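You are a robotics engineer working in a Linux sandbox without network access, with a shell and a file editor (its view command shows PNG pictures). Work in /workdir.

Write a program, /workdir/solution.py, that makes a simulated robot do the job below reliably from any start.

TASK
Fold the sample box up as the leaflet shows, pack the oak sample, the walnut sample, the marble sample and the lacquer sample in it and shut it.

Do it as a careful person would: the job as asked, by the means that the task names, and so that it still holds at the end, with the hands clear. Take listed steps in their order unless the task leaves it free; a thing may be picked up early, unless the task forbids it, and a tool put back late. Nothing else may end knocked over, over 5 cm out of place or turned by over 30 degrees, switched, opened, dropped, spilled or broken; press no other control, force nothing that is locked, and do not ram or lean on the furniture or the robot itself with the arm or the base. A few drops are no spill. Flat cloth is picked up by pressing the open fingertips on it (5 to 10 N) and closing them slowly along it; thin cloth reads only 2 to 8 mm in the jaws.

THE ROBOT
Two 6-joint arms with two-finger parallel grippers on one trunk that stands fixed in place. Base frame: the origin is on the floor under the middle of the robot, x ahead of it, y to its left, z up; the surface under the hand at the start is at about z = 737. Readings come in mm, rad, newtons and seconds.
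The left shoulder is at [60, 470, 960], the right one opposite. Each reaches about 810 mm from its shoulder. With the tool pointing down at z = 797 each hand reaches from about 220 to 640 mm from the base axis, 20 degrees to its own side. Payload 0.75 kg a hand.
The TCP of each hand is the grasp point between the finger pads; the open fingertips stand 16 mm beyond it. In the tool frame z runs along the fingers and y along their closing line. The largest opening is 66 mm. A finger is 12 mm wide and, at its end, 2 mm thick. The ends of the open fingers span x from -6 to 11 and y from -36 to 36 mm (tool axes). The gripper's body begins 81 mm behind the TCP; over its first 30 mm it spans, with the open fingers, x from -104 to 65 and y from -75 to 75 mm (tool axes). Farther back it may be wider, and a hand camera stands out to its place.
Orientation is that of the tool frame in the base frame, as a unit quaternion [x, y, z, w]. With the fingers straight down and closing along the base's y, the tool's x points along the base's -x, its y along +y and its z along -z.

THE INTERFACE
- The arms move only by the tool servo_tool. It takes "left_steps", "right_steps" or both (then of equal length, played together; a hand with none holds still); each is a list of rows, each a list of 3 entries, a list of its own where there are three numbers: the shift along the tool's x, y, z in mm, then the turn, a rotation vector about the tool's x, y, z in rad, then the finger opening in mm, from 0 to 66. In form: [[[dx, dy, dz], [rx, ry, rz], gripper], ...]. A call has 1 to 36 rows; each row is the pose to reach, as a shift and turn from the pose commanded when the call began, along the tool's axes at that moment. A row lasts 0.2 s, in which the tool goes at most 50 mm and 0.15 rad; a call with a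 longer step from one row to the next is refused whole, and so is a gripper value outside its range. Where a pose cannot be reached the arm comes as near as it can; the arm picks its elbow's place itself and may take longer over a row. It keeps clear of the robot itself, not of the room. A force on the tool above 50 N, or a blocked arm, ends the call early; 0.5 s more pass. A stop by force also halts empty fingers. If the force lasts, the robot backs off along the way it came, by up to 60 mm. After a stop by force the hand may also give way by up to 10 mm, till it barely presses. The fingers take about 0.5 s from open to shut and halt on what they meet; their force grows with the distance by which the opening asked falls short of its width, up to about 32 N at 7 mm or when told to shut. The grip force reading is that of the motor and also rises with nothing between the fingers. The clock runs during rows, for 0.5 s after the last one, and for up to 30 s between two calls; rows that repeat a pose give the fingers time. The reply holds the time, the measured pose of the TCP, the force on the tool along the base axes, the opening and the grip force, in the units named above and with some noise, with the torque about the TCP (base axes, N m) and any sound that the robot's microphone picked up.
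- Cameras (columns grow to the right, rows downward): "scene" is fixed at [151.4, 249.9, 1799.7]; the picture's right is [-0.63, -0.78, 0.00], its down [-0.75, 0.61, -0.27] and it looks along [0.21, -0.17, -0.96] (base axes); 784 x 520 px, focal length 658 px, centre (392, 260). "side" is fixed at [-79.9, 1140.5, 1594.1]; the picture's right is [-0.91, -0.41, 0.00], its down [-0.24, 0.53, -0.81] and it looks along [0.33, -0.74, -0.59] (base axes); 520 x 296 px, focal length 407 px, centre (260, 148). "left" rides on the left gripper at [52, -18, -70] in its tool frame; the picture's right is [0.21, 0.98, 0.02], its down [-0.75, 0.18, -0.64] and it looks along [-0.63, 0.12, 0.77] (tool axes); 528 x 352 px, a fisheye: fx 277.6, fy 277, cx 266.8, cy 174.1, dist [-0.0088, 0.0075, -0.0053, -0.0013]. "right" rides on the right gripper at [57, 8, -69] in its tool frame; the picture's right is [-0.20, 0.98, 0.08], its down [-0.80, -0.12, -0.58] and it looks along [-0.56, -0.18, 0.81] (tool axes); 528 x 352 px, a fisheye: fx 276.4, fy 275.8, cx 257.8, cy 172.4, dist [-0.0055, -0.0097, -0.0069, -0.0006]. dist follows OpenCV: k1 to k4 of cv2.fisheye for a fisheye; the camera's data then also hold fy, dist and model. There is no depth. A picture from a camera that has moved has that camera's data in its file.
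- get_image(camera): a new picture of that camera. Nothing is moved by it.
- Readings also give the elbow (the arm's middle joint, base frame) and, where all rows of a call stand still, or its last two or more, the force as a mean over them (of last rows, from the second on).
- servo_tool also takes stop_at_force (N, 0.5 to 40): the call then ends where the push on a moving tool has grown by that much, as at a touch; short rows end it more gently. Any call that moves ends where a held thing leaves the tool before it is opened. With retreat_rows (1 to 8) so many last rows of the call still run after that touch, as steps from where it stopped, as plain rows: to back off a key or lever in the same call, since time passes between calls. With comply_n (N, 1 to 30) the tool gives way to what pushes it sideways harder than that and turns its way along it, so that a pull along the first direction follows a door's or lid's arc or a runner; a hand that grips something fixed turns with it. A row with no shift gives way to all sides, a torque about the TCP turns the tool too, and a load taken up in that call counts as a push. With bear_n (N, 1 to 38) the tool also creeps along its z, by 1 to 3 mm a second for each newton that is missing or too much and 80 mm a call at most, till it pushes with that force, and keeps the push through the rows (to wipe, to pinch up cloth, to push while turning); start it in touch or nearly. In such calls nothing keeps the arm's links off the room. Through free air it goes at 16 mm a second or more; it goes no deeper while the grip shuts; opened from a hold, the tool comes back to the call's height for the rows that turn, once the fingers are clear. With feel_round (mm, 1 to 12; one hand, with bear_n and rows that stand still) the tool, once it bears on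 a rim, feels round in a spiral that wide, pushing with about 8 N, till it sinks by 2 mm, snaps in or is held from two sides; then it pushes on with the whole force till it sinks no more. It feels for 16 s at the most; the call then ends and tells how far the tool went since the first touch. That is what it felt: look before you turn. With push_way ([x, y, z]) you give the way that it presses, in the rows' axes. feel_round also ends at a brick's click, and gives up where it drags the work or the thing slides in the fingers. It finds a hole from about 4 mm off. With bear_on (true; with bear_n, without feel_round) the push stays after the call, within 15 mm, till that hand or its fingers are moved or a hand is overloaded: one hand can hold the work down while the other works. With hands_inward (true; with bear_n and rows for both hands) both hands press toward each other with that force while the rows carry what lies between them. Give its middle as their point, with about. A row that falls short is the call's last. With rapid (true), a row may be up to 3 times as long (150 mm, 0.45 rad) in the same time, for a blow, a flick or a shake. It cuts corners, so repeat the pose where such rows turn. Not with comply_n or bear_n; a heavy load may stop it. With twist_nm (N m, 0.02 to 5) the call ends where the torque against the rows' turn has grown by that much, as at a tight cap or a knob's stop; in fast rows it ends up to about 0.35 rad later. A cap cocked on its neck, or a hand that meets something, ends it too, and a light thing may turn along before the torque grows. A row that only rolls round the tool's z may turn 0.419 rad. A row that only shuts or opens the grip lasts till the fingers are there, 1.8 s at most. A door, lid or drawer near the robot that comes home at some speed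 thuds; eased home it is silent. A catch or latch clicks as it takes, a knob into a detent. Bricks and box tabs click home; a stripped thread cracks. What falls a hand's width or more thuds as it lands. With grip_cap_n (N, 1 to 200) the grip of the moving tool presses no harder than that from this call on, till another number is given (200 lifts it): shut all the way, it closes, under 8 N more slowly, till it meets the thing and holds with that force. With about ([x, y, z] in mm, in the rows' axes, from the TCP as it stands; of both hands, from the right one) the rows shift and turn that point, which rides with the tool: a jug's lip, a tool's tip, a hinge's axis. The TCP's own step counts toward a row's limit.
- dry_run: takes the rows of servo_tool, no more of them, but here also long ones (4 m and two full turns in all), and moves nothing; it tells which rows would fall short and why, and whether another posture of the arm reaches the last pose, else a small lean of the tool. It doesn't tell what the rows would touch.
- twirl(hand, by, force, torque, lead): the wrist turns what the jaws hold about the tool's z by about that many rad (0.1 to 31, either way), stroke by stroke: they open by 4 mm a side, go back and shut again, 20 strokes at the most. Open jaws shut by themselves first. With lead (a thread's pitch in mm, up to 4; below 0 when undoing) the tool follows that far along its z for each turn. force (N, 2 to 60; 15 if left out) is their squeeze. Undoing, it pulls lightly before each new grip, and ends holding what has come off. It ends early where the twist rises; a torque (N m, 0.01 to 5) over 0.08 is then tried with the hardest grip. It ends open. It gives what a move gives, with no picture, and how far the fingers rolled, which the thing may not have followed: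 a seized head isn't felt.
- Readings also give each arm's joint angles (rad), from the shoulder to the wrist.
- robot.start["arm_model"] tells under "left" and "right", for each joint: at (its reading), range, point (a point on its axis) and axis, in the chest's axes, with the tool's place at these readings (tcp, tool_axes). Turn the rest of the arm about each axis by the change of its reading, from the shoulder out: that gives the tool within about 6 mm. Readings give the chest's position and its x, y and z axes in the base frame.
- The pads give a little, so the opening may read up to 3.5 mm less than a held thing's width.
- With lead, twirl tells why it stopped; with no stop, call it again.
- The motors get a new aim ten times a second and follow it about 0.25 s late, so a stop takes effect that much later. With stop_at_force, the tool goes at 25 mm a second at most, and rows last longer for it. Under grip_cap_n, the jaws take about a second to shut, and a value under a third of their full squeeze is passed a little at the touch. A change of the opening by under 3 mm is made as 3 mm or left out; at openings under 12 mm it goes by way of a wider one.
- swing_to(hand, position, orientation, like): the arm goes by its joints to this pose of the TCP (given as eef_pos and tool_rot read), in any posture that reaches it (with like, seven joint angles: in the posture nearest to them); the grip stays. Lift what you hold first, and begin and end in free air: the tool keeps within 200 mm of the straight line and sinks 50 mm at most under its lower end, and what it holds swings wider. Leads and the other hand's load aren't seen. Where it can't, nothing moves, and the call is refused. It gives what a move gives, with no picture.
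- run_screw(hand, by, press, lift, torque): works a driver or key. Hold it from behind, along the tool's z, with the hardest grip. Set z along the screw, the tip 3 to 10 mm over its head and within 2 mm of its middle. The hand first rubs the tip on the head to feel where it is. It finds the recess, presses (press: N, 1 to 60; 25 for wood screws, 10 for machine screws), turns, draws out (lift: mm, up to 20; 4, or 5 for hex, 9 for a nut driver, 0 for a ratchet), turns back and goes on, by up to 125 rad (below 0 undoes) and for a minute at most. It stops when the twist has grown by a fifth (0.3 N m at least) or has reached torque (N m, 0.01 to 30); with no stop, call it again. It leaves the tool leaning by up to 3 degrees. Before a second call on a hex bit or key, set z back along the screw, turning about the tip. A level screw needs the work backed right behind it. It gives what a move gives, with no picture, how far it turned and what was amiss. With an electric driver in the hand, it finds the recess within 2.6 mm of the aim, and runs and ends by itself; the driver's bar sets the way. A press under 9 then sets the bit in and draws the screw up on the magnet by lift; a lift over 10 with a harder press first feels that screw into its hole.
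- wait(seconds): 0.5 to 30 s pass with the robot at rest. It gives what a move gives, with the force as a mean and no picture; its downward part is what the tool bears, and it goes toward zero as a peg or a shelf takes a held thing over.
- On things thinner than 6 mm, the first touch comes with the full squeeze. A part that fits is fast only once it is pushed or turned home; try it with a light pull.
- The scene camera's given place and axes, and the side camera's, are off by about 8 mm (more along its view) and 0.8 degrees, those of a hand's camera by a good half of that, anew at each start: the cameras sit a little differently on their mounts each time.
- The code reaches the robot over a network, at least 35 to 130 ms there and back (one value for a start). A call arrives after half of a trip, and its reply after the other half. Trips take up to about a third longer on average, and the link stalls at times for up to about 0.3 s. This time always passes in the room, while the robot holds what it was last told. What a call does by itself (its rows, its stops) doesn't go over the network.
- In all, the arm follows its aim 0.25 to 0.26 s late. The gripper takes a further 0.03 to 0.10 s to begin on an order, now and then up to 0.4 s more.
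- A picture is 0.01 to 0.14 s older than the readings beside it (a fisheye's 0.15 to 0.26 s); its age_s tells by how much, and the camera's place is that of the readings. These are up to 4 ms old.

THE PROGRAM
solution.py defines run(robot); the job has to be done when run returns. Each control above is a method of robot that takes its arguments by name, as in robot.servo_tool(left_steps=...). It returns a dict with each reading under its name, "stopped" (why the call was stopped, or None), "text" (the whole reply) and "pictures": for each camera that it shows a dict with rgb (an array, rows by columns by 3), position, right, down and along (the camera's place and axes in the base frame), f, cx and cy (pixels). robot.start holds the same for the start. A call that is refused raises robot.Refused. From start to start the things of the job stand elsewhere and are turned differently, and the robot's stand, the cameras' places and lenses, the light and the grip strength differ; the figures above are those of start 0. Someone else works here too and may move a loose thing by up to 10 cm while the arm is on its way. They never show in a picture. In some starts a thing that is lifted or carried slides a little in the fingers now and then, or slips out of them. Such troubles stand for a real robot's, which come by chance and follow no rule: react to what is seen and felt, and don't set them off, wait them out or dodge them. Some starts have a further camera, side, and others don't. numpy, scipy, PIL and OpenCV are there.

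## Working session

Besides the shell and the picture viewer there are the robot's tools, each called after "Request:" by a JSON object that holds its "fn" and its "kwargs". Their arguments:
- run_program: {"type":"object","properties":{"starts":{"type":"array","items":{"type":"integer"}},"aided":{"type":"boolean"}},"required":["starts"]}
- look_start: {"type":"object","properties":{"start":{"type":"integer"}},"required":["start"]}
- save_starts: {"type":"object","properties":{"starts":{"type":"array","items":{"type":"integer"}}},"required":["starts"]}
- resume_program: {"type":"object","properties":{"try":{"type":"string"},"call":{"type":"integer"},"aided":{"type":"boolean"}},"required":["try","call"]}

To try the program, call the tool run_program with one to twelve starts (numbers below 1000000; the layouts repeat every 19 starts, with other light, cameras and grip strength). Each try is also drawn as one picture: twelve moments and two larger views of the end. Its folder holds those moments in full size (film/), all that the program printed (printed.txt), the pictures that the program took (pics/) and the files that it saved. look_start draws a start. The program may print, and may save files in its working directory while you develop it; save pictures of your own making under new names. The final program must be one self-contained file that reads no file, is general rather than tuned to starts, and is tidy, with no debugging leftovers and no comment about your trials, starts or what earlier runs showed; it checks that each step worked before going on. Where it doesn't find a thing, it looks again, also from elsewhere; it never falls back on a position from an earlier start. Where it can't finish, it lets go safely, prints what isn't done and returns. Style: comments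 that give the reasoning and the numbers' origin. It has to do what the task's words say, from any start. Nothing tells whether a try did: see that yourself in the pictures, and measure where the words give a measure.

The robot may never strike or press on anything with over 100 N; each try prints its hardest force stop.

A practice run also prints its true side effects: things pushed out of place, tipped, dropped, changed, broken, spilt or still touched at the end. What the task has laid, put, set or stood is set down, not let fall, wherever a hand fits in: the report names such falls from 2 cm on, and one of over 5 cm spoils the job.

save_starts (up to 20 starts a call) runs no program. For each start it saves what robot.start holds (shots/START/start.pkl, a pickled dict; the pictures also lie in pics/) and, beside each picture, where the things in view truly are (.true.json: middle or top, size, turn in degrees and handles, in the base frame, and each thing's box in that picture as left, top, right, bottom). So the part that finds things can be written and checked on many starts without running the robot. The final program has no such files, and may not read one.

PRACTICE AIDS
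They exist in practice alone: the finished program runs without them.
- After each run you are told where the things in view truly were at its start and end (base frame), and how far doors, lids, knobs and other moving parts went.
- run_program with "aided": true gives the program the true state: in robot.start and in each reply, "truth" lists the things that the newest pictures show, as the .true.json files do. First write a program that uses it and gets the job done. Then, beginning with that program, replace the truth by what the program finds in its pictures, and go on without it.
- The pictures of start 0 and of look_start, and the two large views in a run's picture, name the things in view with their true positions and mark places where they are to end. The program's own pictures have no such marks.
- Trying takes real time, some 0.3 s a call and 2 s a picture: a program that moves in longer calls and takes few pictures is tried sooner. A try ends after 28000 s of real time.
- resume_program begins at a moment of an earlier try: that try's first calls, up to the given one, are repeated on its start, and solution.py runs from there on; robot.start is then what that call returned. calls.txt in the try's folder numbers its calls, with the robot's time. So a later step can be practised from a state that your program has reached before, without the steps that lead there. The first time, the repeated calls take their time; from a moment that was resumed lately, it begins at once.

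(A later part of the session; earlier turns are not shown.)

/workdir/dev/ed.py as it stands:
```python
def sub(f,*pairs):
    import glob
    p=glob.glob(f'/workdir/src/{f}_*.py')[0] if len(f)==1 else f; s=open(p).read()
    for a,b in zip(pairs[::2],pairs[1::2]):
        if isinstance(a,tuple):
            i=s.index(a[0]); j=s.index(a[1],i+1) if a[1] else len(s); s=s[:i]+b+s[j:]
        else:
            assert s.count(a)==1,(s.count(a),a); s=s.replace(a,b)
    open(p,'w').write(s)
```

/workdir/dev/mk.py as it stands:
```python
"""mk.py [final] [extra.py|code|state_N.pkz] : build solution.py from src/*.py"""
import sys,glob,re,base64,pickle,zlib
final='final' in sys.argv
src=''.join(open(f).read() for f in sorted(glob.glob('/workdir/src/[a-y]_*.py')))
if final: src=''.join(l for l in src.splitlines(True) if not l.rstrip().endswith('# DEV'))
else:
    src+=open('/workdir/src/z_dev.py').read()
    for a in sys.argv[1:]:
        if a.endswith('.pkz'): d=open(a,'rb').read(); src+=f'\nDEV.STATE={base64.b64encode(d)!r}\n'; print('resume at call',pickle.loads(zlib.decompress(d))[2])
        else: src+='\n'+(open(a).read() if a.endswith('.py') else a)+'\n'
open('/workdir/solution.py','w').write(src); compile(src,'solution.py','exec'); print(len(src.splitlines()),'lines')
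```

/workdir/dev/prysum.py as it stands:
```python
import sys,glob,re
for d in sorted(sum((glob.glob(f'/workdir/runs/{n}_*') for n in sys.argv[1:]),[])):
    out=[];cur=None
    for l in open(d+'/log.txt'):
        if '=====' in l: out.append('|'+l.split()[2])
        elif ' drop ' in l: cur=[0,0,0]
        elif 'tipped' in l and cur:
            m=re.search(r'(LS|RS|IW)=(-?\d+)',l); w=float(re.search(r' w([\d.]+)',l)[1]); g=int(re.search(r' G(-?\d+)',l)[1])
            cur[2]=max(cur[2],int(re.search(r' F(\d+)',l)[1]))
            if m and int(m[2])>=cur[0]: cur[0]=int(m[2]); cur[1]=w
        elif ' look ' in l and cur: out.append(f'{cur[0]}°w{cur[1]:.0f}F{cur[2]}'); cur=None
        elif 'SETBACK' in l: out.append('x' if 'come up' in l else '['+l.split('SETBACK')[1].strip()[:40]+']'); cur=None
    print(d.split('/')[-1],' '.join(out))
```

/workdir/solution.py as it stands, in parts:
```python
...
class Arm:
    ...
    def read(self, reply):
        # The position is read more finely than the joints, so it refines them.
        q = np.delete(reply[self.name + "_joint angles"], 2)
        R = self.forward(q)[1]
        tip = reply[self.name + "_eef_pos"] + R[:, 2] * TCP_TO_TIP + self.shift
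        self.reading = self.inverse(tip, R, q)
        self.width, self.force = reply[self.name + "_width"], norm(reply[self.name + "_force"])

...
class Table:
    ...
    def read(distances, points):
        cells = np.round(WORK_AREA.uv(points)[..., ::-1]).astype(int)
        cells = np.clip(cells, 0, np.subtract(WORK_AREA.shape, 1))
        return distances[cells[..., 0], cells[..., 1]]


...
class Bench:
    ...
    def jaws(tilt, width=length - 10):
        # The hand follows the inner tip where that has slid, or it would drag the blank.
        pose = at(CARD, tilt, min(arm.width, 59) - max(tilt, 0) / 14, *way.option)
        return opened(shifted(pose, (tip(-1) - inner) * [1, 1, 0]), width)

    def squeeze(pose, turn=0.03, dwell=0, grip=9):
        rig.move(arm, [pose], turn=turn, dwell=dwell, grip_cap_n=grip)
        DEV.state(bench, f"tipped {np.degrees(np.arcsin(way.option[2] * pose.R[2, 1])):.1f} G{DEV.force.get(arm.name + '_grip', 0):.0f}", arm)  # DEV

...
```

Request:
{"fn": "run_program", "kwargs": {"starts": [4005,4009,29,28,58,3007], "aided": true}}

```text
start 4005: the program ran to its end; ended at 2780 s after 1294 calls; force stops 2, the hardest at 70 N; side effects: none; picture: runs/156_start4005/film.png
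truly, at the start (base frame, mm): sample box middle [472.0, 234.0, 736.0], turned 2.0 degrees; oak sample middle [567.0, -74.0, 744.0], turned 161.0 degrees; sample box inside top [472.0, 236.0, 737.0], turned 2.0 degrees; walnut sample middle [350.0, -78.0, 744.0], turned -57.0 degrees; marble sample middle [543.0, -199.0, 744.0], turned 155.0 degrees; lacquer sample middle [465.0, -111.0, 744.0], turned -110.0 degrees; sample box left front ear middle [362.0, 117.0, 736.0], turned to -0.0 degrees (shut 90.0, open 0.0); sample box left side middle [357.0, 229.0, 736.0], turned to 0.0 degrees (shut 90.0, open 0.0); sample box front wall middle [477.0, 123.0, 736.0], turned to -0.0 degrees (shut 90.0, open 0.0); sample box wall top middle [478.0, 96.0, 736.0], turned to -0.0 degrees (shut 90.0, open 0.0); sample box inner wall middle [479.0, 69.0, 736.0], turned to 0.0 degrees (shut 90.0, open 0.0); sample box left back ear middle [352.0, 339.0, 736.0], turned to 0.0 degrees (shut 90.0, open 0.0); sample box right front ear middle [592.0, 126.0, 736.0], turned to -0.0 degrees (shut 90.0, open 0.0); sample box back wall middle [468.0, 345.0, 736.0], turned to -0.0 degrees (shut 90.0, open 0.0); sample box right side middle [588.0, 239.0, 736.0], turned to 0.0 degrees (shut 90.0, open 0.0); sample box right back ear middle [583.0, 349.0, 736.0], turned to 0.0 degrees (shut 90.0, open 0.0)
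truly, at the end (base frame, mm): sample box middle [395.0, -38.0, 736.0], turned -1.0 degrees; oak sample middle [425.0, 1.0, 747.0], turned 180.0 degrees; sample box inside top [395.0, -36.0, 737.0], turned -1.0 degrees; walnut sample middle [362.0, 2.0, 747.0], turned -2.0 degrees; marble sample middle [360.0, -68.0, 747.0], turned 180.0 degrees; lacquer sample middle [428.0, -70.0, 747.0], turned -1.0 degrees; sample box wall top middle [393.0, -121.0, 785.0], turned to 75.8 degrees (shut 90.0, open 0.0); sample box left front ear middle [330.0, -120.0, 760.0], turned to 89.6 degrees (shut 90.0, open 0.0); sample box front wall middle [393.0, -125.0, 760.0], turned to 89.6 degrees (shut 90.0, open 0.0); sample box inner wall middle [393.0, -118.0, 762.0], turned to 103.1 degrees (shut 90.0, open 0.0); sample box lid flap middle [393.0, -113.0, 765.0], turned to 87.2 degrees (shut 90.0, open 0.0); sample box right front ear middle [456.0, -122.0, 760.0], turned to 89.6 degrees (shut 90.0, open 0.0); sample box left back ear middle [331.0, 47.0, 760.0], turned to 89.5 degrees (shut 90.0, open 0.0); sample box left side middle [303.0, -36.0, 760.0], turned to 89.2 degrees (shut 90.0, open 0.0); sample box left lid wing middle [309.0, -32.0, 766.0], turned to 93.2 degrees (shut 90.0, open 0.0); sample box lid middle [395.0, -31.0, 784.0], turned to 92.4 degrees (shut 90.0, open 0.0)
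truly, parts that move: sample box left front ear turns from 90 (shut) to 0 (open) degrees: -0 at the start, -0 to 137.1 on the way, 89.6 at the end; sample box left side turns from 90 (shut) to 0 (open) degrees: 0 at the start, 0 to 129.2 on the way, 89.2 at the end; sample box front wall turns from 90 (shut) to 0 (open) degrees: -0 at the start, -0.1 to 95.1 on the way, 89.6 at the end; sample box wall top turns from 90 (shut) to 0 (open) degrees: -0 at the start, -0.9 to 80.8 on the way, 75.8 at the end; sample box inner wall turns from 90 (shut) to 0 (open) degrees: 0 at the start, -0.2 to 133.6 on the way, 103.1 at the end; sample box left back ear turns from 90 (shut) to 0 (open) degrees: 0 at the start, 0 to 155.2 on the way, 89.5 at the end; sample box right front ear turns from 90 (shut) to 0 (open) degrees: -0 at the start, -0.7 to 142.8 on the way, 89.6 at the end; sample box back wall turns from 90 (shut) to 0 (open) degrees: -0 at the start, -0.9 to 90.6 on the way, 87.4 at the end

start 4009: the program ran to its end; ended at 1540 s after 755 calls; force stops 0; side effects: none; picture: runs/156_start4009/film.png
truly, at the start (base frame, mm): sample box middle [489.0, 228.0, 738.0], turned 12.0 degrees; oak sample middle [308.0, -141.0, 746.0], turned -9.0 degrees; sample box inside top [489.0, 229.0, 740.0], turned 12.0 degrees; walnut sample middle [508.0, -53.0, 746.0], turned 55.0 degrees; marble sample middle [348.0, -17.0, 746.0], turned -122.0 degrees; lacquer sample middle [447.0, -187.0, 746.0], turned -153.0 degrees; sample box left side middle [376.0, 203.0, 738.0], turned to 0.0 degrees (shut 90.0, open 0.0); sample box left front ear middle [400.0, 93.0, 738.0], turned to -0.0 degrees (shut 90.0, open 0.0); sample box left back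 ear middle [353.0, 311.0, 738.0], turned to 0.0 degrees (shut 90.0, open 0.0); sample box front wall middle [512.0, 119.0, 738.0], turned to -0.0 degrees (shut 90.0, open 0.0); sample box back wall middle [466.0, 336.0, 738.0], turned to -0.0 degrees (shut 90.0, open 0.0); sample box wall top middle [518.0, 93.0, 738.0], turned to -0.0 degrees (shut 90.0, open 0.0); sample box inner wall middle [523.0, 66.0, 738.0], turned to 0.0 degrees (shut 90.0, open 0.0); sample box left lid wing middle [340.0, 420.0, 738.0], turned to 0.0 degrees (shut 90.0, open 0.0); sample box right side middle [602.0, 252.0, 738.0], turned to 0.0 degrees (shut 90.0, open 0.0); sample box lid middle [443.0, 439.0, 738.0], turned to 0.0 degrees (shut 90.0, open 0.0)
truly, at the end (base frame, mm): sample box middle [373.0, 80.0, 738.0], turned 3.0 degrees; oak sample middle [552.0, -218.0, 746.0], turned -63.0 degrees; sample box inside top [373.0, 82.0, 740.0], turned 3.0 degrees; walnut sample middle [594.0, -301.0, 746.0], turned 109.0 degrees; marble sample middle [593.0, -130.0, 746.0], turned -57.0 degrees; lacquer sample middle [485.0, -270.0, 746.0], turned -64.0 degrees; sample box lid flap middle [358.0, 397.0, 738.0], turned to 0.0 degrees (shut 90.0, open 0.0); sample box left lid wing middle [257.0, 294.0, 738.0], turned to 0.0 degrees (shut 90.0, open 0.0); sample box lid middle [363.0, 296.0, 738.0], turned to -0.0 degrees (shut 90.0, open 0.0); sample box left back ear middle [272.0, 186.0, 762.0], turned to -1.2 degrees (shut 90.0, open 0.0); sample box right lid wing middle [468.0, 304.0, 738.0], turned to 0.0 degrees (shut 90.0, open 0.0); sample box back wall middle [368.0, 190.0, 738.0], turned to 0.0 degrees (shut 90.0, open 0.0); sample box right back ear middle [483.0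, 195.0, 741.0], turned to 1.0 degrees (shut 90.0, open 0.0); sample box left side middle [277.0, 76.0, 762.0], turned to 80.0 degrees (shut 90.0, open 0.0); sample box inner wall middle [380.0, -85.0, 739.0], turned to -0.0 degrees (shut 90.0, open 0.0); sample box left front ear middle [282.0, -37.0, 762.0], turned to -1.1 degrees (shut 90.0, open 0.0)
truly, parts that move: sample box left side turns from 90 (shut) to 0 (open) degrees: 0 at the start, 0 to 135.2 on the way, 80 at the end; sample box left front ear turns from 90 (shut) to 0 (open) degrees: -0 at the start, -1.8 to -0 on the way, -1.1 at the end; sample box left back ear turns from 90 (shut) to 0 (open) degrees: 0 at the start, -1.8 to 0 on the way, -1.2 at the end; sample box front wall turns from 90 (shut) to 0 (open) degrees: -0 at the start, -0 to 0.2 on the way, 0.1 at the end; sample box back wall turns from 90 (shut) to 0 (open) degrees: -0 at the start, -0 to 0.2 on the way, 0 at the end; sample box wall top turns from 90 (shut) to 0 (open) degrees: -0 at the start, -0 to -0 on the way, -0 at the end; sample box inner wall turns from 90 (shut) to 0 (open) degrees: 0 at the start, 0 to 0 on the way, -0 at the end; sample box left lid wing turns from 90 (shut) to 0 (open) degrees: 0 at the start, 0 to 0 on the way, 0 at the end
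Could not fold the right side: the right side did not come up.

start 29: the program ran to its end; ended at 2202 s after 995 calls; force stops 0; side effects: none; picture: runs/156_start29/film.png
truly, at the start (base frame, mm): sample box middle [321.0, 123.0, 738.0], turned 24.0 degrees; oak sample middle [631.0, -154.0, 745.0], turned 67.0 degrees; sample box inside top [321.0, 124.0, 740.0], turned 24.0 degrees; walnut sample middle [515.0, 144.0, 745.0], turned -55.0 degrees; marble sample middle [453.0, -104.0, 745.0], turned -92.0 degrees; lacquer sample middle [536.0, -8.0, 745.0], turned 119.0 degrees; sample box right side middle [427.0, 170.0, 738.0], turned to 0.0 degrees (shut 90.0, open 0.0); sample box inner wall middle [389.0, -28.0, 738.0], turned to 0.0 degrees (shut 90.0, open 0.0); sample box right back ear middle [381.0, 271.0, 738.0], turned to 0.0 degrees (shut 90.0, open 0.0); sample box wall top middle [378.0, -3.0, 738.0], turned to -0.0 degrees (shut 90.0, open 0.0); sample box back wall middle [276.0, 224.0, 738.0], turned to -0.0 degrees (shut 90.0, open 0.0); sample box left front ear middle [262.0, -27.0, 738.0], turned to -0.0 degrees (shut 90.0, open 0.0); sample box front wall middle [367.0, 22.0, 738.0], turned to -0.0 degrees (shut 90.0, open 0.0); sample box right front ear middle [473.0, 68.0, 738.0], turned to -0.0 degrees (shut 90.0, open 0.0); sample box right lid wing middle [327.0, 366.0, 738.0], turned to 0.0 degrees (shut 90.0, open 0.0); sample box left side middle [216.0, 75.0, 738.0], turned to 0.0 degrees (shut 90.0, open 0.0)
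truly, at the end (base frame, mm): sample box middle [397.0, -42.0, 738.0], turned 0.0 degrees; oak sample middle [429.0, 0.0, 748.0], turned 179.0 degrees; sample box inside top [397.0, -40.0, 740.0], turned 0.0 degrees; walnut sample middle [361.0, 3.0, 748.0], turned -1.0 degrees; marble sample middle [362.0, -69.0, 748.0], turned 1.0 degrees; lacquer sample middle [427.0, -69.0, 748.0], turned -180.0 degrees; sample box wall top middle [397.0, -125.0, 786.0], turned to 90.4 degrees (shut 90.0, open 0.0); sample box left front ear middle [335.0, -126.0, 762.0], turned to 89.6 degrees (shut 90.0, open 0.0); leaflet middle [595.0, 410.0, 869.0], turned -51.0 degrees; sample box front wall middle [397.0, -129.0, 762.0], turned to 89.4 degrees (shut 90.0, open 0.0); sample box inner wall middle [397.0, -122.0, 762.0], turned to 88.8 degrees (shut 90.0, open 0.0); sample box lid flap middle [397.0, -117.0, 767.0], turned to 87.0 degrees (shut 90.0, open 0.0); sample box right front ear middle [460.0, -125.0, 762.0], turned to 89.6 degrees (shut 90.0, open 0.0); sample box left side middle [305.0, -42.0, 762.0], turned to 89.6 degrees (shut 90.0, open 0.0); sample box left lid wing middle [311.0, -38.0, 768.0], turned to 92.6 degrees (shut 90.0, open 0.0); sample box left back ear middle [332.0, 41.0, 762.0], turned to 89.4 degrees (shut 90.0, open 0.0)
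truly, parts that move: sample box right side turns from 90 (shut) to 0 (open) degrees: 0 at the start, 0 to 135.5 on the way, 89.3 at the end; sample box inner wall turns from 90 (shut) to 0 (open) degrees: 0 at the start, -1.4 to 124.7 on the way, 88.8 at the end; sample box right back ear turns from 90 (shut) to 0 (open) degrees: 0 at the start, -2.2 to 155.3 on the way, 89.4 at the end; sample box wall top turns from 90 (shut) to 0 (open) degrees: -0 at the start, -0 to 94 on the way, 90.4 at the end; sample box back wall turns from 90 (shut) to 0 (open) degrees: -0 at the start, -1.3 to 90.6 on the way, 87.4 at the end; sample box left front ear turns from 90 (shut) to 0 (open) degrees: -0 at the start, -0.4 to 144.5 on the way, 89.6 at the end; sample box front wall turns from 90 (shut) to 0 (open) degrees: -0 at the start, -2 to 91.4 on the way, 89.4 at the end; sample box right front ear turns from 90 (shut) to 0 (open) degrees: -0 at the start, -2.2 to 145.8 on the way, 89.6 at the end

start 28: the program ran to its end; ended at 1815 s after 777 calls; force stops 0; side effects: none; picture: runs/156_start28/film.png
truly, at the start (base frame, mm): sample box middle [412.0, 219.0, 739.0], turned -13.0 degrees; oak sample middle [319.0, -197.0, 746.0], turned 74.0 degrees; sample box inside top [413.0, 221.0, 741.0], turned -13.0 degrees; walnut sample middle [614.0, -166.0, 746.0], turned 9.0 degrees; marble sample middle [310.0, -34.0, 746.0], turned -129.0 degrees; lacquer sample middle [447.0, -78.0, 746.0], turned -33.0 degrees; sample box left front ear middle [274.0, 136.0, 739.0], turned to -0.0 degrees (shut 90.0, open 0.0); sample box front wall middle [387.0, 111.0, 739.0], turned to -0.0 degrees (shut 90.0, open 0.0); sample box wall top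 middle [381.0, 84.0, 739.0], turned to -0.0 degrees (shut 90.0, open 0.0); sample box inner wall middle [375.0, 58.0, 739.0], turned to 0.0 degrees (shut 90.0, open 0.0); sample box left side middle [300.0, 245.0, 739.0], turned to 0.0 degrees (shut 90.0, open 0.0); sample box right front ear middle [499.0, 83.0, 739.0], turned to -0.0 degrees (shut 90.0, open 0.0); sample box right side middle [525.0, 193.0, 739.0], turned to 0.0 degrees (shut 90.0, open 0.0); sample box left back ear middle [325.0, 353.0, 739.0], turned to 0.0 degrees (shut 90.0, open 0.0); sample box back wall middle [438.0, 327.0, 739.0], turned to -0.0 degrees (shut 90.0, open 0.0); sample box right back ear middle [550.0, 300.0, 739.0], turned to 0.0 degrees (shut 90.0, open 0.0)
truly, at the end (base frame, mm): sample box middle [399.0, -32.0, 739.0], turned 0.0 degrees; oak sample middle [432.0, 6.0, 749.0], turned 0.0 degrees; sample box inside top [399.0, -30.0, 741.0], turned 0.0 degrees; walnut sample middle [366.0, 8.0, 749.0], turned 1.0 degrees; marble sample middle [369.0, -61.0, 749.0], turned -1.0 degrees; lacquer sample middle [434.0, -58.0, 749.0], turned 0.0 degrees; sample box wall top middle [399.0, -115.0, 787.0], turned to 89.9 degrees (shut 90.0, open 0.0); sample box left front ear middle [336.0, -115.0, 763.0], turned to 89.6 degrees (shut 90.0, open 0.0); sample box front wall middle [399.0, -119.0, 763.0], turned to 89.4 degrees (shut 90.0, open 0.0); sample box inner wall middle [399.0, -111.0, 763.0], turned to 89.2 degrees (shut 90.0, open 0.0); sample box lid flap middle [399.0, -107.0, 767.0], turned to 86.7 degrees (shut 90.0, open 0.0); sample box right front ear middle [462.0, -115.0, 763.0], turned to 89.6 degrees (shut 90.0, open 0.0); sample box left back ear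 middle [334.0, 52.0, 763.0], turned to 89.4 degrees (shut 90.0, open 0.0); sample box back wall middle [399.0, 56.0, 763.0], turned to 87.4 degrees (shut 90.0, open 0.0); sample box left side middle [307.0, -32.0, 763.0], turned to 89.3 degrees (shut 90.0, open 0.0); sample box left lid wing middle [313.0, -28.0, 768.0], turned to 92.5 degrees (shut 90.0, open 0.0)
truly, parts that move: sample box left front ear turns from 90 (shut) to 0 (open) degrees: -0 at the start, -1.6 to 143.2 on the way, 89.6 at the end; sample box front wall turns from 90 (shut) to 0 (open) degrees: -0 at the start, -0.1 to 93.8 on the way, 89.4 at the end; sample box wall top turns from 90 (shut) to 0 (open) degrees: -0 at the start, -0.1 to 92.9 on the way, 89.9 at the end; sample box inner wall turns from 90 (shut) to 0 (open) degrees: 0 at the start, -0.3 to 123.5 on the way, 89.2 at the end; sample box left side turns from 90 (shut) to 0 (open) degrees: 0 at the start, 0 to 135.1 on the way, 89.3 at the end; sample box right front ear turns from 90 (shut) to 0 (open) degrees: -0 at the start, -6.6 to 144.3 on the way, 89.6 at the end; sample box right side turns from 90 (shut) to 0 (open) degrees: 0 at the start, 0 to 137.7 on the way, 89.6 at the end; sample box left back ear turns from 90 (shut) to 0 (open) degrees: 0 at the start, -1.6 to 153.5 on the way, 89.4 at the end

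start 58: the program ran to its end; ended at 1992 s after 833 calls; force stops 1, the hardest at 55 N; side effects: none; picture: runs/156_start58/film.png
truly, at the start (base frame, mm): sample box middle [373.0, 129.0, 738.0], turned -12.0 degrees; oak sample middle [449.0, -283.0, 745.0], turned 145.0 degrees; sample box inside top [373.0, 130.0, 740.0], turned -12.0 degrees; walnut sample middle [561.0, -149.0, 745.0], turned -105.0 degrees; marble sample middle [254.0, -151.0, 745.0], turned -112.0 degrees; lacquer sample middle [224.0, -258.0, 745.0], turned 69.0 degrees; sample box left front ear middle [237.0, 42.0, 738.0], turned to -0.0 degrees (shut 90.0, open 0.0); sample box left side middle [260.0, 152.0, 738.0], turned to 0.0 degrees (shut 90.0, open 0.0); sample box inner wall middle [339.0, -33.0, 738.0], turned to 0.0 degrees (shut 90.0, open 0.0); sample box front wall middle [350.0, 20.0, 738.0], turned to -0.0 degrees (shut 90.0, open 0.0); sample box wall top middle [345.0, -7.0, 738.0], turned to -0.0 degrees (shut 90.0, open 0.0); sample box left back ear middle [282.0, 260.0, 738.0], turned to 0.0 degrees (shut 90.0, open 0.0); sample box back wall middle [395.0, 237.0, 738.0], turned to -0.0 degrees (shut 90.0, open 0.0); sample box right front ear middle [463.0, -5.0, 738.0], turned to -0.0 degrees (shut 90.0, open 0.0); sample box right side middle [486.0, 105.0, 738.0], turned to 0.0 degrees (shut 90.0, open 0.0); sample box right back ear middle [508.0, 213.0, 738.0], turned to 0.0 degrees (shut 90.0, open 0.0)
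truly, at the end (base frame, mm): sample box middle [412.0, -31.0, 738.0], turned -1.0 degrees; oak sample middle [447.0, 4.0, 748.0], turned 179.0 degrees; sample box inside top [412.0, -30.0, 740.0], turned -1.0 degrees; walnut sample middle [381.0, 9.0, 748.0], turned -1.0 degrees; marble sample middle [380.0, -64.0, 748.0], turned -2.0 degrees; lacquer sample middle [445.0, -66.0, 748.0], turned -1.0 degrees; sample box left front ear middle [348.0, -113.0, 762.0], turned to 89.6 degrees (shut 90.0, open 0.0); sample box wall top middle [411.0, -115.0, 786.0], turned to 90.2 degrees (shut 90.0, open 0.0); sample box front wall middle [410.0, -118.0, 762.0], turned to 89.4 degrees (shut 90.0, open 0.0); sample box inner wall middle [411.0, -111.0, 763.0], turned to 89.0 degrees (shut 90.0, open 0.0); sample box lid flap middle [411.0, -107.0, 766.0], turned to 86.9 degrees (shut 90.0, open 0.0); sample box right front ear middle [473.0, -116.0, 762.0], turned to 89.6 degrees (shut 90.0, open 0.0); sample box left back ear middle [350.0, 54.0, 762.0], turned to 89.4 degrees (shut 90.0, open 0.0); sample box back wall middle [414.0, 56.0, 762.0], turned to 87.4 degrees (shut 90.0, open 0.0); sample box left side middle [321.0, -29.0, 762.0], turned to 89.5 degrees (shut 90.0, open 0.0); sample box left lid wing middle [326.0, -25.0, 767.0], turned to 92.4 degrees (shut 90.0, open 0.0)
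truly, parts that move: sample box left front ear turns from 90 (shut) to 0 (open) degrees: -0 at the start, -2 to 143.4 on the way, 89.6 at the end; sample box left side turns from 90 (shut) to 0 (open) degrees: 0 at the start, 0 to 135.4 on the way, 89.5 at the end; sample box inner wall turns from 90 (shut) to 0 (open) degrees: 0 at the start, -0.3 to 120 on the way, 89 at the end; sample box front wall turns from 90 (shut) to 0 (open) degrees: -0 at the start, -0.1 to 93.8 on the way, 89.4 at the end; sample box wall top turns from 90 (shut) to 0 (open) degrees: -0 at the start, -0.1 to 92.7 on the way, 90.2 at the end; sample box left back ear turns from 90 (shut) to 0 (open) degrees: 0 at the start, -2 to 153.9 on the way, 89.4 at the end; sample box back wall turns from 90 (shut) to 0 (open) degrees: -0 at the start, -0.2 to 90.6 on the way, 87.4 at the end; sample box right front ear turns from 90 (shut) to 0 (open) degrees: -0 at the start, -4.3 to 142.2 on the way, 89.6 at the end

start 3007: the program ran to its end; ended at 2185 s after 992 calls; force stops 0; side effects: none; picture: runs/156_start3007/film.png
truly, at the start (base frame, mm): sample box middle [304.0, 249.0, 746.0], turned 48.0 degrees; oak sample middle [579.0, 3.0, 753.0], turned 156.0 degrees; sample box inside top [303.0, 250.0, 748.0], turned 48.0 degrees; walnut sample middle [547.0, -100.0, 753.0], turned -81.0 degrees; marble sample middle [604.0, 117.0, 753.0], turned -145.0 degrees; lacquer sample middle [442.0, -23.0, 753.0], turned 88.0 degrees; sample box left front ear middle [311.0, 88.0, 746.0], turned to -0.0 degrees (shut 90.0, open 0.0); sample box front wall middle [387.0, 176.0, 746.0], turned to -0.0 degrees (shut 90.0, open 0.0); sample box right side middle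 [381.0, 336.0, 746.0], turned to 0.0 degrees (shut 90.0, open 0.0); sample box right front ear middle [465.0, 261.0, 746.0], turned to -0.0 degrees (shut 90.0, open 0.0); sample box wall top middle [407.0, 157.0, 746.0], turned to -0.0 degrees (shut 90.0, open 0.0); sample box inner wall middle [427.0, 140.0, 746.0], turned to 0.0 degrees (shut 90.0, open 0.0); sample box back wall middle [221.0, 323.0, 746.0], turned to -0.0 degrees (shut 90.0, open 0.0); sample box left side middle [227.0, 163.0, 746.0], turned to 0.0 degrees (shut 90.0, open 0.0); sample box right back ear middle [298.0, 409.0, 746.0], turned to 0.0 degrees (shut 90.0, open 0.0); sample box left back ear middle [145.0, 236.0, 746.0], turned to 0.0 degrees (shut 90.0, open 0.0)
truly, at the end (base frame, mm): sample box middle [411.0, -10.0, 746.0], turned 9.0 degrees; oak sample middle [440.0, 37.0, 756.0], turned -170.0 degrees; sample box inside top [411.0, -8.0, 748.0], turned 9.0 degrees; walnut sample middle [374.0, 22.0, 756.0], turned 9.0 degrees; marble sample middle [451.0, -32.0, 756.0], turned -170.0 degrees; lacquer sample middle [384.0, -49.0, 756.0], turned -171.0 degrees; leaflet middle [492.0, 554.0, 877.0], turned -49.0 degrees; sample box left front ear middle [363.0, -102.0, 771.0], turned to 89.6 degrees (shut 90.0, open 0.0); sample box wall top middle [425.0, -92.0, 794.0], turned to 89.7 degrees (shut 90.0, open 0.0); sample box front wall middle [425.0, -95.0, 770.0], turned to 89.4 degrees (shut 90.0, open 0.0); sample box left back ear middle [334.0, 62.0, 770.0], turned to 89.4 degrees (shut 90.0, open 0.0); sample box back wall middle [397.0, 77.0, 770.0], turned to 87.3 degrees (shut 90.0, open 0.0); sample box inner wall middle [424.0, -88.0, 771.0], turned to 89.5 degrees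 (shut 90.0, open 0.0); sample box lid flap middle [423.0, -84.0, 774.0], turned to 86.9 degrees (shut 90.0, open 0.0); sample box right back ear middle [462.0, 83.0, 770.0], turned to 89.4 degrees (shut 90.0, open 0.0); sample box right front ear middle [486.0, -82.0, 771.0], turned to 89.6 degrees (shut 90.0, open 0.0)
truly, parts that move: sample box left front ear turns from 90 (shut) to 0 (open) degrees: -0 at the start, -2 to 143.8 on the way, 89.6 at the end; sample box front wall turns from 90 (shut) to 0 (open) degrees: -0 at the start, -0.1 to 90.9 on the way, 89.4 at the end; sample box right side turns from 90 (shut) to 0 (open) degrees: 0 at the start, 0 to 134.5 on the way, 89.6 at the end; sample box right front ear turns from 90 (shut) to 0 (open) degrees: -0 at the start, -1.3 to 149.6 on the way, 89.6 at the end; sample box wall top turns from 90 (shut) to 0 (open) degrees: -0 at the start, -0 to 94 on the way, 89.7 at the end; sample box inner wall turns from 90 (shut) to 0 (open) degrees: 0 at the start, -0.4 to 124.7 on the way, 89.5 at the end; sample box back wall turns from 90 (shut) to 0 (open) degrees: -0 at the start, -1.5 to 90.6 on the way, 87.3 at the end; sample box left side turns from 90 (shut) to 0 (open) degrees: 0 at the start, 0 to 135.3 on the way, 89.6 at the end
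```

```bash
cd /workdir && python3 dev/prysum.py 156; python3 dev/sum.py 156 | cut -c1-400
```

```text
156_start28 |0 |1 |2 27°w51F43 x 48°w44F41 |3 17°w57F44 x 45°w44F41 |4 |5 |6 |7 |8 |9 31°w51F38 |10 |11 |12 |13 |14 |15 |16 |17 |18
156_start29 |0 |1 |2 20°w53F40 x 44°w44F40 |3 22°w58F42 x 49°w44F43 |4 |5 |6 |7 |8 |9 14°w50F26 [the front wall's tabs did not click home] [the front wall's tabs did not click home] 38°w43F41 |10 |11 |12 |13 |14 |15 |16 |17 |18
156_start3007 |0 |1 [the blank does not get to its place] [the blank does not get to its place] [the blank does not get to its place] [the blank does not get to its place] |2 29°w54F42 x 52°w44F41 |3 22°w57F39 x 51°w44F40 |4 |5 |6 |7 |8 |9 33°w52F34 |10 |11 |12 |13 |14 |15 |16 |17 |18
156_start4005 |0 |1 [the lacquer sample has moved] [the oak sample slipped out of the finger] |2 16°w46F39 x 42°w44F40 |3 12°w46F39 x 24°w45F39 x 54°w44F41 |4 |5 |6 |7 |8 |9 11°w50F20 x 13°w43F39 x 13°w44F39 x 32°w48F26 [the right arm was stopped: stopped in ro] [the right arm was stopped: stopped in ro] |10 |11 |12 |13 |14 [the oak sample slipped out of the finger] |15 |16 |17 |18
156_start4009 |0 |1 |2 11°w50F41 x 17°w46F42 x 18°w46F41 x 19°w46F40 x 45°w44F42 |3 10°w53F37 x 13°w49F40 x 14°w52F41 x 12°w48F39 x 14°w52F47 x 14°w49F40 x 16°w46F40 x 24°w45F39 x
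156_start58 |0 |1 [the walnut sample has moved] |2 20°w50F41 x 42°w44F40 |3 22°w57F39 x [the left arm was stopped: stopped in row] |4 |5 |6 |7 |8 |9 27°w52F31 |10 |11 |12 |13 |14 |15 [the walnut sample has moved] |16 |17 |18
## 156_start28 last step 18 pushes 3 maxerr 2 
  [2]#207 the left side did not come up LS134 
  [3]#296 the right side did not come up RS136 RBE154 LBE153 RFE144 LFE143 pWT58 rWT74 rWT89 RW154 LW157 FL111 bFL102 fL93
## 156_start29 last step 18 pushes 6 maxerr 3 
  [2]#264 the left side did not come up LS133 
  [3]#366 the right side did not come up RS135 RBE155 LBE156 RFE146 LFE144 
  [9]#619 the front wall's tabs did not click home 
  [9]#670 the front wall's tabs did not click home pWT59 rWT93 RW152 LW155 FL110 bFL101 fL93
## 156_start3007 last step 18 pushes 10 maxerr 4 
  [1]#250 the blank does not get to its place 
  [1]#259 the blank does not get to its place 
  [1]#268 the blank does not get to its place 
  [1]#288 the blank does not get to its place 
  [2]#397 the left side did not come up LS135 
  [3]#496 the right side did not come up RS134 RBE156 LBE156 RFE150 LFE143 pWT51 rWT80 rWT94 [9]tight2 RW149 LW153 FL112 bFL106 fL93
## 156_start4005 last step 18 pushes 12 maxerr 4 
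  [1]#71 the lacquer sample has moved 
  [1]#140 the oak sample slipped out of the fingers 
  [2]#271 the left side did not come up LS128 
  [3]#415 the right side did not come up 
  [3]#470 the right side did not come up RS134 RBE155 LBE155 RFE143 LFE137 
  [9]#723 the inner wall did not come up 
  [9]#759 the inner wall did not come up 
  [9]#807 the inner wall did not come up pWT22 rWT37 
  [9]#906 the right arm was stopped:  at 70 N  
  [9]#971 the right arm was stopped:  at 56 N  rWT81 RW153 LW156 FL111 
  [14]#1153 the oak sample slipped out of the fingers bFL104 fL92
## 156_start4009 last step 3 pushes 7 maxerr 6 
  [2]#227 the left side did not come up 
  [2]#262 the left side did not come up 
  [2]#298 the left side did not come up 
  [2]#358 the left side did not come up LS134 
  [3]#457 the right side did not come up 
  [3]#494 the right side did not come up 
  [3]#531 the right side did not come up 
  [3]#587 the right side did not come up 
  [3]#621 the right side did not come up 
  [3]#658 the right side did not come up 
  [3]#705 the right side did not come up 
  [3]#754 the right side did not come up
## 156_start58 last step 18 pushes 5 maxerr 4 
  [1]#90 the walnut sample has moved 
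  [2]#205 the left side did not come up LS135 
  [3]#312 the right side did not come up 
  [3]#344 the left arm was stopped:  at 55 N  RS136 RBE157 LBE154 RFE142 LFE143 rWT70 rWT81 rWT90 RW154 LW156 FL111 
  [15]#713 the walnut sample has moved bFL105 fL93
```

```bash
cd /workdir && wc -l src/*.py && grep -n "def pry" -A 110 src/e_fold.py
```

```text
   538 src/a_core.py
   496 src/b_vision.py
   174 src/c_table.py
   300 src/d_bench.py
   594 src/e_fold.py
   482 src/f_pack.py
    70 src/g_run.py
    95 src/z_dev.py
  2749 total
23:def pry(bench, arm, panel, length, places, height):
24-    """Raise a flat panel's edge, `length` beyond its crease, so that a finger gets under it.
25-
26-    One fingertip presses on the card short of the crease and the other draws the edge
27-    toward it; then the hand tips over with the edge.
28-    """
29-    blank, rig = bench.blank, bench.rig
30-    _, outward, crease, _ = PANELS[panel]
31-    if blank.height(panel) > height:
32-        return
33-
34-    def at(z, tilt, width, along, lean, flip):
35-        point = level(outward) * (crease + length + spare - OPEN) + level(outward + 90) * along
36-        return blank.touch(point + UP * z, outward, lean, tilt, flip, width, -1)
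37-
38-    def make(*option):
39-        return [at(*pose, *option) for pose in ((18, -7, OPEN), *[(2, tilt, 54) for tilt in (2, 15, 28, 42)])]
40-
41-    def tip(finger):
42-        return arm.pose.p + finger * way.option[2] * arm.pose.R[:, 1] * arm.width / 2
43-
44-    def feel(z, tilt, finger):
45-        rig.move(arm, [at(z, tilt, OPEN, *way.option)], turn=0.05, dwell=1)
46-        return tip(finger)[2]
47-
48-    spare = 6  # between the edge and the outer fingertip
49-    way = bench.alone(f"lift the {panel}", rig.ways(
50-        arm, make, product(places, range(-30, 31, 5), FLIPS),
51-        lambda along, lean, flip: 0.05 * abs(along) + 0.6 * abs(lean),
52-        sample_balls(bench.samples.values()) + [0, 0, 0, 5]))
53-    bench.reach(way, UP * 60)
54-    bench.expect({panel: 25})
55-    for _ in range(3):  # feel for the table with the outer tip and for the card with the inner
56-        arm.push = -21 * UP
57-        drop = -feel(8, -7, 1) + feel(CARD, 1, -1)
58-        DEV.state(bench, f"drop {drop:.1f}", arm)  # DEV
59-        if drop > 0.9:
60-            break
61-        bench.leave(arm, UP * 10)  # both stood on the card
62-        spare += 3
63-        rig.move(arm, [at(18, -7, OPEN, *way.option)])
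64-
65-    def jaws(tilt, width=length - 10):
66-        # The hand follows the inner tip where that has slid, or it would drag the blank.
67-        pose = at(CARD, tilt, min(arm.width, 59) - max(tilt, 0) / 14, *way.option)
68-        return opened(shifted(pose, (tip(-1) - inner) * [1, 1, 0]), width)
69-
70-    def squeeze(pose, turn=0.03, dwell=0, grip=9):
71-        rig.move(arm, [pose], turn=turn, dwell=dwell, grip_cap_n=grip)
72-        DEV.state(bench, f"tipped {np.degrees(np.arcsin(way.option[2] * pose.R[2, 1])):.1f} G{DEV.force.get(arm.name + '_grip', 0):.0f}", arm)  # DEV
73-
74-    # The jaws shut with the outer tip just off the table, which may end short of it.
75-    # Then that tip goes right down, to have all of the edge's height to hold on to.
76-    # The inner tip slides easily meanwhile, and must not get beyond the crease.
77-    tilt, least = -np.degrees(((drop if drop < 4.5 else CARD) - 1) / OPEN), length - 0.5
78-    rig.move(arm, [at(CARD, tilt, OPEN, *way.option)], turn=0.03)
79-    inner, outer, away = tip(-1), tip(1), level(outward + blank.yaw)
80-    squeeze(jaws(tilt, least), dwell=5)
81-    if (outer - tip(1)) @ away < 2:  # it still sticks to the table
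82-        squeeze(jaws(tilt + 0.9, least), dwell=3)
83-    loose = max(arm.width - 1, least)
84-    lowest, low, shut = jaws(tilt - 2, loose), jaws(tilt - 1, loose), jaws(tilt - 0.8, least - 4)
85-    squeeze(lowest, dwell=1)
86-    # A joint that hardly moves at first would stay stuck, so all are set on their way now.
87-    arm.heading = np.sign(arm.inverse(*jaws(15)[:2], arm.goal_q) - arm.goal_q)
88-    # An arm that draws in as it tips loses 6 N of its push to the friction in its joints.
89-    arm.push = -(21 + 6 * ((inner - arm.shoulder) @ away > 0)) * UP - 4 * away
90-    squeeze(low, dwell=1)
91-    squeeze(shut, dwell=4)
92-    if panel in SIDES or bench.setbacks % 3:
93-        # On flat card the inner tip holds a third to a half of its push. The crease asks for ever
94-        # more grip, so in time that tip slides on, till the panel, which by then stands up, backs it.
95-        squeeze(jaws(-0.5, least - 4))
96-        rig.bear_down(arm, 33)
97-        for tilt, push in ((3, 35), (7, 39), (11, 39), (16, 38), (23, 35), (32, 31), (41, 30)):
98-            arm.push = arm.push - UP * np.clip(0.7 * (push - arm.force), -7, 3)
99-            squeeze(jaws(tilt), turn=0.015, grip=min(11.5 + 0.7 * tilt, 21))
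100-            if arm.width < length - 8:  # the edge has slipped off
101-                break
102-    else:  # the inner wall mostly comes with a light grip, since two creases share its bend
103-        squeeze(jaws(18), turn=0.05)
104-        squeeze(jaws(38), turn=0.07)
105-    rig.wait(5)
106-    # The jaws open about the inner tip, which presses less, lest they drive it into the table.
107-    arm.push, held = -10 * UP, arm.pose
108-    rig.move(arm, [opened(shifted(held, UP + way.option[2] * held.R[:, 1] * more / 2), held.width + more)
109-                   for more in (0, 0, 4, 8, 12)], dwell=1, grip_cap_n=200)
110-    bench.leave(arm, UP * 55 + away * 8)
111-    bench.look(arm, level(outward)[1] * crease)
112-    if blank.height(panel) <= height:
113-        raise Setback(f"the {panel} did not come up")
114-
115-
116-def fold_side(bench, side):
117-    """Leaflet, step 2: a finger pushes a side wall up and over."""
118-    blank, rig, arm = bench.blank, bench.rig, bench.rig.left
119-    _, outward, crease, _ = PANELS[side]
120-    pry(bench, arm, side, 48, (0, 30, -30, 60, -60), 16)
121-    start = np.clip(blank.angle[side] - 20, 7, 60)
122-    over = np.linspace(92, 138, 5)  # from about 130 on, its ears wedge on the flat walls
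123-
124-    def make(y, lean, first_tilt, flip):
125-        def at(angle, r, tilt, less=(0, 0)):
126-            out, z = r * cos_sin(angle) + CARD / 2 * cos_sin(angle - 90) + (crease, CARD / 2) - less
127-            return blank.touch(level(outward) * out + (0, y, z), outward, lean, tilt, flip, 60, 1)
128-
129-        # Up to upright the edge rides on the pad, 11 mm above its tip; then the tip pushes.
130-        return [at(start, 53, first_tilt),
131-                *[at(max(angle, start + 10), 48, first_tilt, (4, 11)) for angle in (19, 35, 50, 65, 80)],
132-                *[at(angle, 37, 0) for angle in over]]
133-
```

```bash
cd /workdir && cat src/g_run.py
```

```text
# ---------------------------------------------------------------- the job

def refine_calibration(bench):
    """Add close views of the blank where the hands will work on it."""
    bench.survey([(-130, 220, 0), (0, 300, 70), (200, 230, -60)])


# What to do, where the box has to be for it, and how.
STEPS = [
    ("find the blank and the samples", None, take_stock),
    ("calibrate the hands", LEFT_PLACE, refine_calibration),
    *[(f"fold the {side}", LEFT_PLACE, fold_side, side) for side in SIDES],
    *[(f"fold the {ear}", LEFT_PLACE, fold_ear, ear) for ear in ("right back ear", "left back ear")],
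    ("calibrate the hands again", RIGHT_PLACE, refine_calibration),
    *[(f"fold the {ear}", RIGHT_PLACE, fold_ear, ear) for ear in ("right front ear", "left front ear")],
    ("fold and lock the front wall", RIGHT_PLACE, fold_front),
    ("raise the back wall", RIGHT_PLACE, raise_back_wall),
    ("fold the right wing", RIGHT_PLACE, fold_in_jaws, "right wing", (120, 266), 96, 86),
    ("fold the left wing", RIGHT_PLACE, fold_in_jaws, "left wing", (-120, 266), 96, 86),
    ("fold the flap", RIGHT_PLACE, fold_in_jaws, "flap", (0, 318), 68, 55, 25),
    *[(f"pack the {name} sample", None, pack, name) for name in SAMPLE_COLOURS],
    ("shut the box", None, shut_lid),
]
TRIES = 12


def attempt(bench, place, step, *arguments):
    """Do a step; after a setback let go, see how the box stands and try again."""
    leeway = 25
    for count in range(TRIES):
        bench.setbacks = count
        try:
            if count:
                bench.let_go()
                if bench.table:
                    bench.look_again()
            if count % 4 == 3:  # someone may have moved a sample into the way
                for name in list(bench.samples):
                    sight_sample(bench, name)
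            if place:
                slide_box(bench, place, leeway)
            return step(bench, *arguments)
        except Setback as setback:
            DEV.log("SETBACK", setback)  # DEV
            if DEV.give_up(setback): raise GiveUp(setback)  # DEV
            if count == TRIES - 1:
                raise GiveUp(setback) from None
            leeway = 10 if count % 3 == 2 else 25
            if place and isinstance(setback, OutOfReach):  # the box has to come closer, even if it juts out more
                leeway, place = 0, place._replace(inset=max(place.inset - 3, -10))


def run(robot):
    bench = Bench(robot)
    bench = DEV.begin(bench)  # DEV
    for index, (what, *how) in enumerate(STEPS):
        if DEV.step(bench, index, what): continue  # DEV
        try:
            attempt(bench, *how)
        except GiveUp as reason:
            print(f"Could not {what}: {reason}.")
            break  # DEV
            print("Not done:", "; ".join(entry[0] for entry in STEPS[index:]))
            break
    try:
        bench.let_go()
    except Setback as setback:
        print(f"The hands could not be drawn back: {setback}.")
```

```bash
cd /workdir && cat dev/prysum.py; python3 dev/prysum.py 155 | cut -c1-220; echo; python3 dev/prysum.py 156 | cut -c1-220
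```

```text
import sys,glob,re
for d in sorted(sum((glob.glob(f'/workdir/runs/{n}_*') for n in sys.argv[1:]),[])):
    out=[];cur=None
    for l in open(d+'/log.txt'):
        if '=====' in l: out.append('|'+l.split()[2])
        elif ' drop ' in l: cur=[0,0,0]
        elif 'tipped' in l and cur:
            m=re.search(r'(LS|RS|IW)=(-?\d+)',l); w=float(re.search(r' w([\d.]+)',l)[1]); g=int(re.search(r' G(-?\d+)',l)[1])
            cur[2]=max(cur[2],int(re.search(r' F(\d+)',l)[1]))
            if m and int(m[2])>=cur[0]: cur[0]=int(m[2]); cur[1]=w
        elif ' look ' in l and cur: out.append(f'{cur[0]}°w{cur[1]:.0f}F{cur[2]}'); cur=None
        elif 'SETBACK' in l: out.append('x' if 'come up' in l else '['+l.split('SETBACK')[1].strip()[:40]+']'); cur=None
    print(d.split('/')[-1],' '.join(out))
155_start2011 |0 |1 [the lacquer sample was not gripped] |2 49°w51F45 |3 52°w53F46 |4
155_start2019 |0 |1 [the oak sample has moved] |2 46°w49F41 |3 53°w54F41 |4
155_start23 |0 |1 [the oak sample slipped out of the finger] |2 41°w45F41 |3 42°w45F44 |4
155_start28 |0 |1 |2 20°w51F41 x [the left arm was stopped: stopped in row] |3 33°w54F42 x [the left arm was stopped: stopped in row] 65°w46F43 |4
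155_start29 |0 |1 |2 31°w52F41 x 58°w43F46 |3 34°w56F42 |4
155_start4005 |0 |1 [the walnut sample has moved] |2 13°w48F39 x 10°w52F39 x 13°w50F37 x 25°w45F46 x 48°w45F43 |3 13°w47F44 x 27°w45F46 x 63°w41F39 |4
155_start4009 |0 |1 |2 16°w53F40 x 42°w45F47 |3 19°w51F42 x 46°w45F46 |4
155_start58 |0 |1 |2 28°w48F40 x [the left arm was stopped: stopped in row] 57°w43F41 |3 15°w57F40 x [the left arm was stopped: stopped in row] |4

156_start28 |0 |1 |2 27°w51F43 x 48°w44F41 |3 17°w57F44 x 45°w44F41 |4 |5 |6 |7 |8 |9 31°w51F38 |10 |11 |12 |13 |14 |15 |16 |17 |18
156_start29 |0 |1 |2 20°w53F40 x 44°w44F40 |3 22°w58F42 x 49°w44F43 |4 |5 |6 |7 |8 |9 14°w50F26 [the front wall's tabs did not click home] [the front wall's tabs did not click home] 38°w43F41 |10 |11 |12 |13 |14 |15 |16 
156_start3007 |0 |1 [the blank does not get to its place] [the blank does not get to its place] [the blank does not get to its place] [the blank does not get to its place] |2 29°w54F42 x 52°w44F41 |3 22°w57F39 x 51°w44F4
156_start4005 |0 |1 [the lacquer sample has moved] [the oak sample slipped out of the finger] |2 16°w46F39 x 42°w44F40 |3 12°w46F39 x 24°w45F39 x 54°w44F41 |4 |5 |6 |7 |8 |9 11°w50F20 x 13°w43F39 x 13°w44F39 x 32°w48F26 
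156_start4009 |0 |1 |2 11°w50F41 x 17°w46F42 x 18°w46F41 x 19°w46F40 x 45°w44F42 |3 10°w53F37 x 13°w49F40 x 14°w52F41 x 12°w48F39 x 14°w52F47 x 14°w49F40 x 16°w46F40 x 24°w45F39 x
156_start58 |0 |1 [the walnut sample has moved] |2 20°w50F41 x 42°w44F40 |3 22°w57F39 x [the left arm was stopped: stopped in row] |4 |5 |6 |7 |8 |9 27°w52F31 |10 |11 |12 |13 |14 |15 [the walnut sample has moved] |16 |17
```

```bash
cd /workdir && cp -r src tmp/src_ctx20a && python3 - <<'E'
exec(open('/workdir/dev/ed.py').read())
sub('e', '''        # On flat card the inner tip holds a third to a half of its push. The crease asks for ever
        # more grip, so in time that tip slides on, till the panel, which by then stands up, backs it.
        squeeze(jaws(-0.5, least - 4))
''', '''        # On flat card the inner tip holds a third to a half of its push, and that limits the grip.
        # A panel that slips off stays a little bent, backs that tip and so takes more grip next time.
        hardest = 21 if bench.setbacks % 2 else 13.5
        squeeze(jaws(-0.5, least - 4))
''', 'grip=min(11.5 + 0.7 * tilt, 21))', 'grip=min(11.5 + 0.7 * tilt, hardest))')
sub('g','TRIES = 12','TRIES = 20')
E
python3 dev/mk.py final; grep -c DEV solution.py; awk 'length>120' solution.py | wc -l; wc -l solution.py; python3 -m pyflakes solution.py; python3 -c "import solution"; grep -n -i "start \|trial\|earlier\|run [0-9]" solution.py | head -30; cp solution.py tmp/final_e.py
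```

```text
2600 lines
0
0
2600 solution.py
136:        start = end
1615:    start = np.clip(blank.angle[side] - 20, 7, 60)
1625:                *[at(max(angle, start + 10), 48, first_tilt, (4, 11)) for angle in (19, 35, 50, 65, 80)],
1675:        start = blank.angle[ear]
1676:        first = [at(angle, lead, 9, 73) for angle, lead in ((-3, 0), (0, 18), (25, 18)) if start < 20]
1729:        # The strip may start half folded. The fingertip leads it once it slopes by less than
1875:        start = max(blank.angle["back wall"], 0) + 5
1878:                *[at(start + (90 - start) * part, 6 * part, 45 + 30 * part) for part in np.linspace(0, 1, 10)],
1924:                *[at(start + (over - start) * part, wall + (low - wall) * part) for part in np.linspace(0, 1, 9)],
python3.13: No module named pyflakes
```

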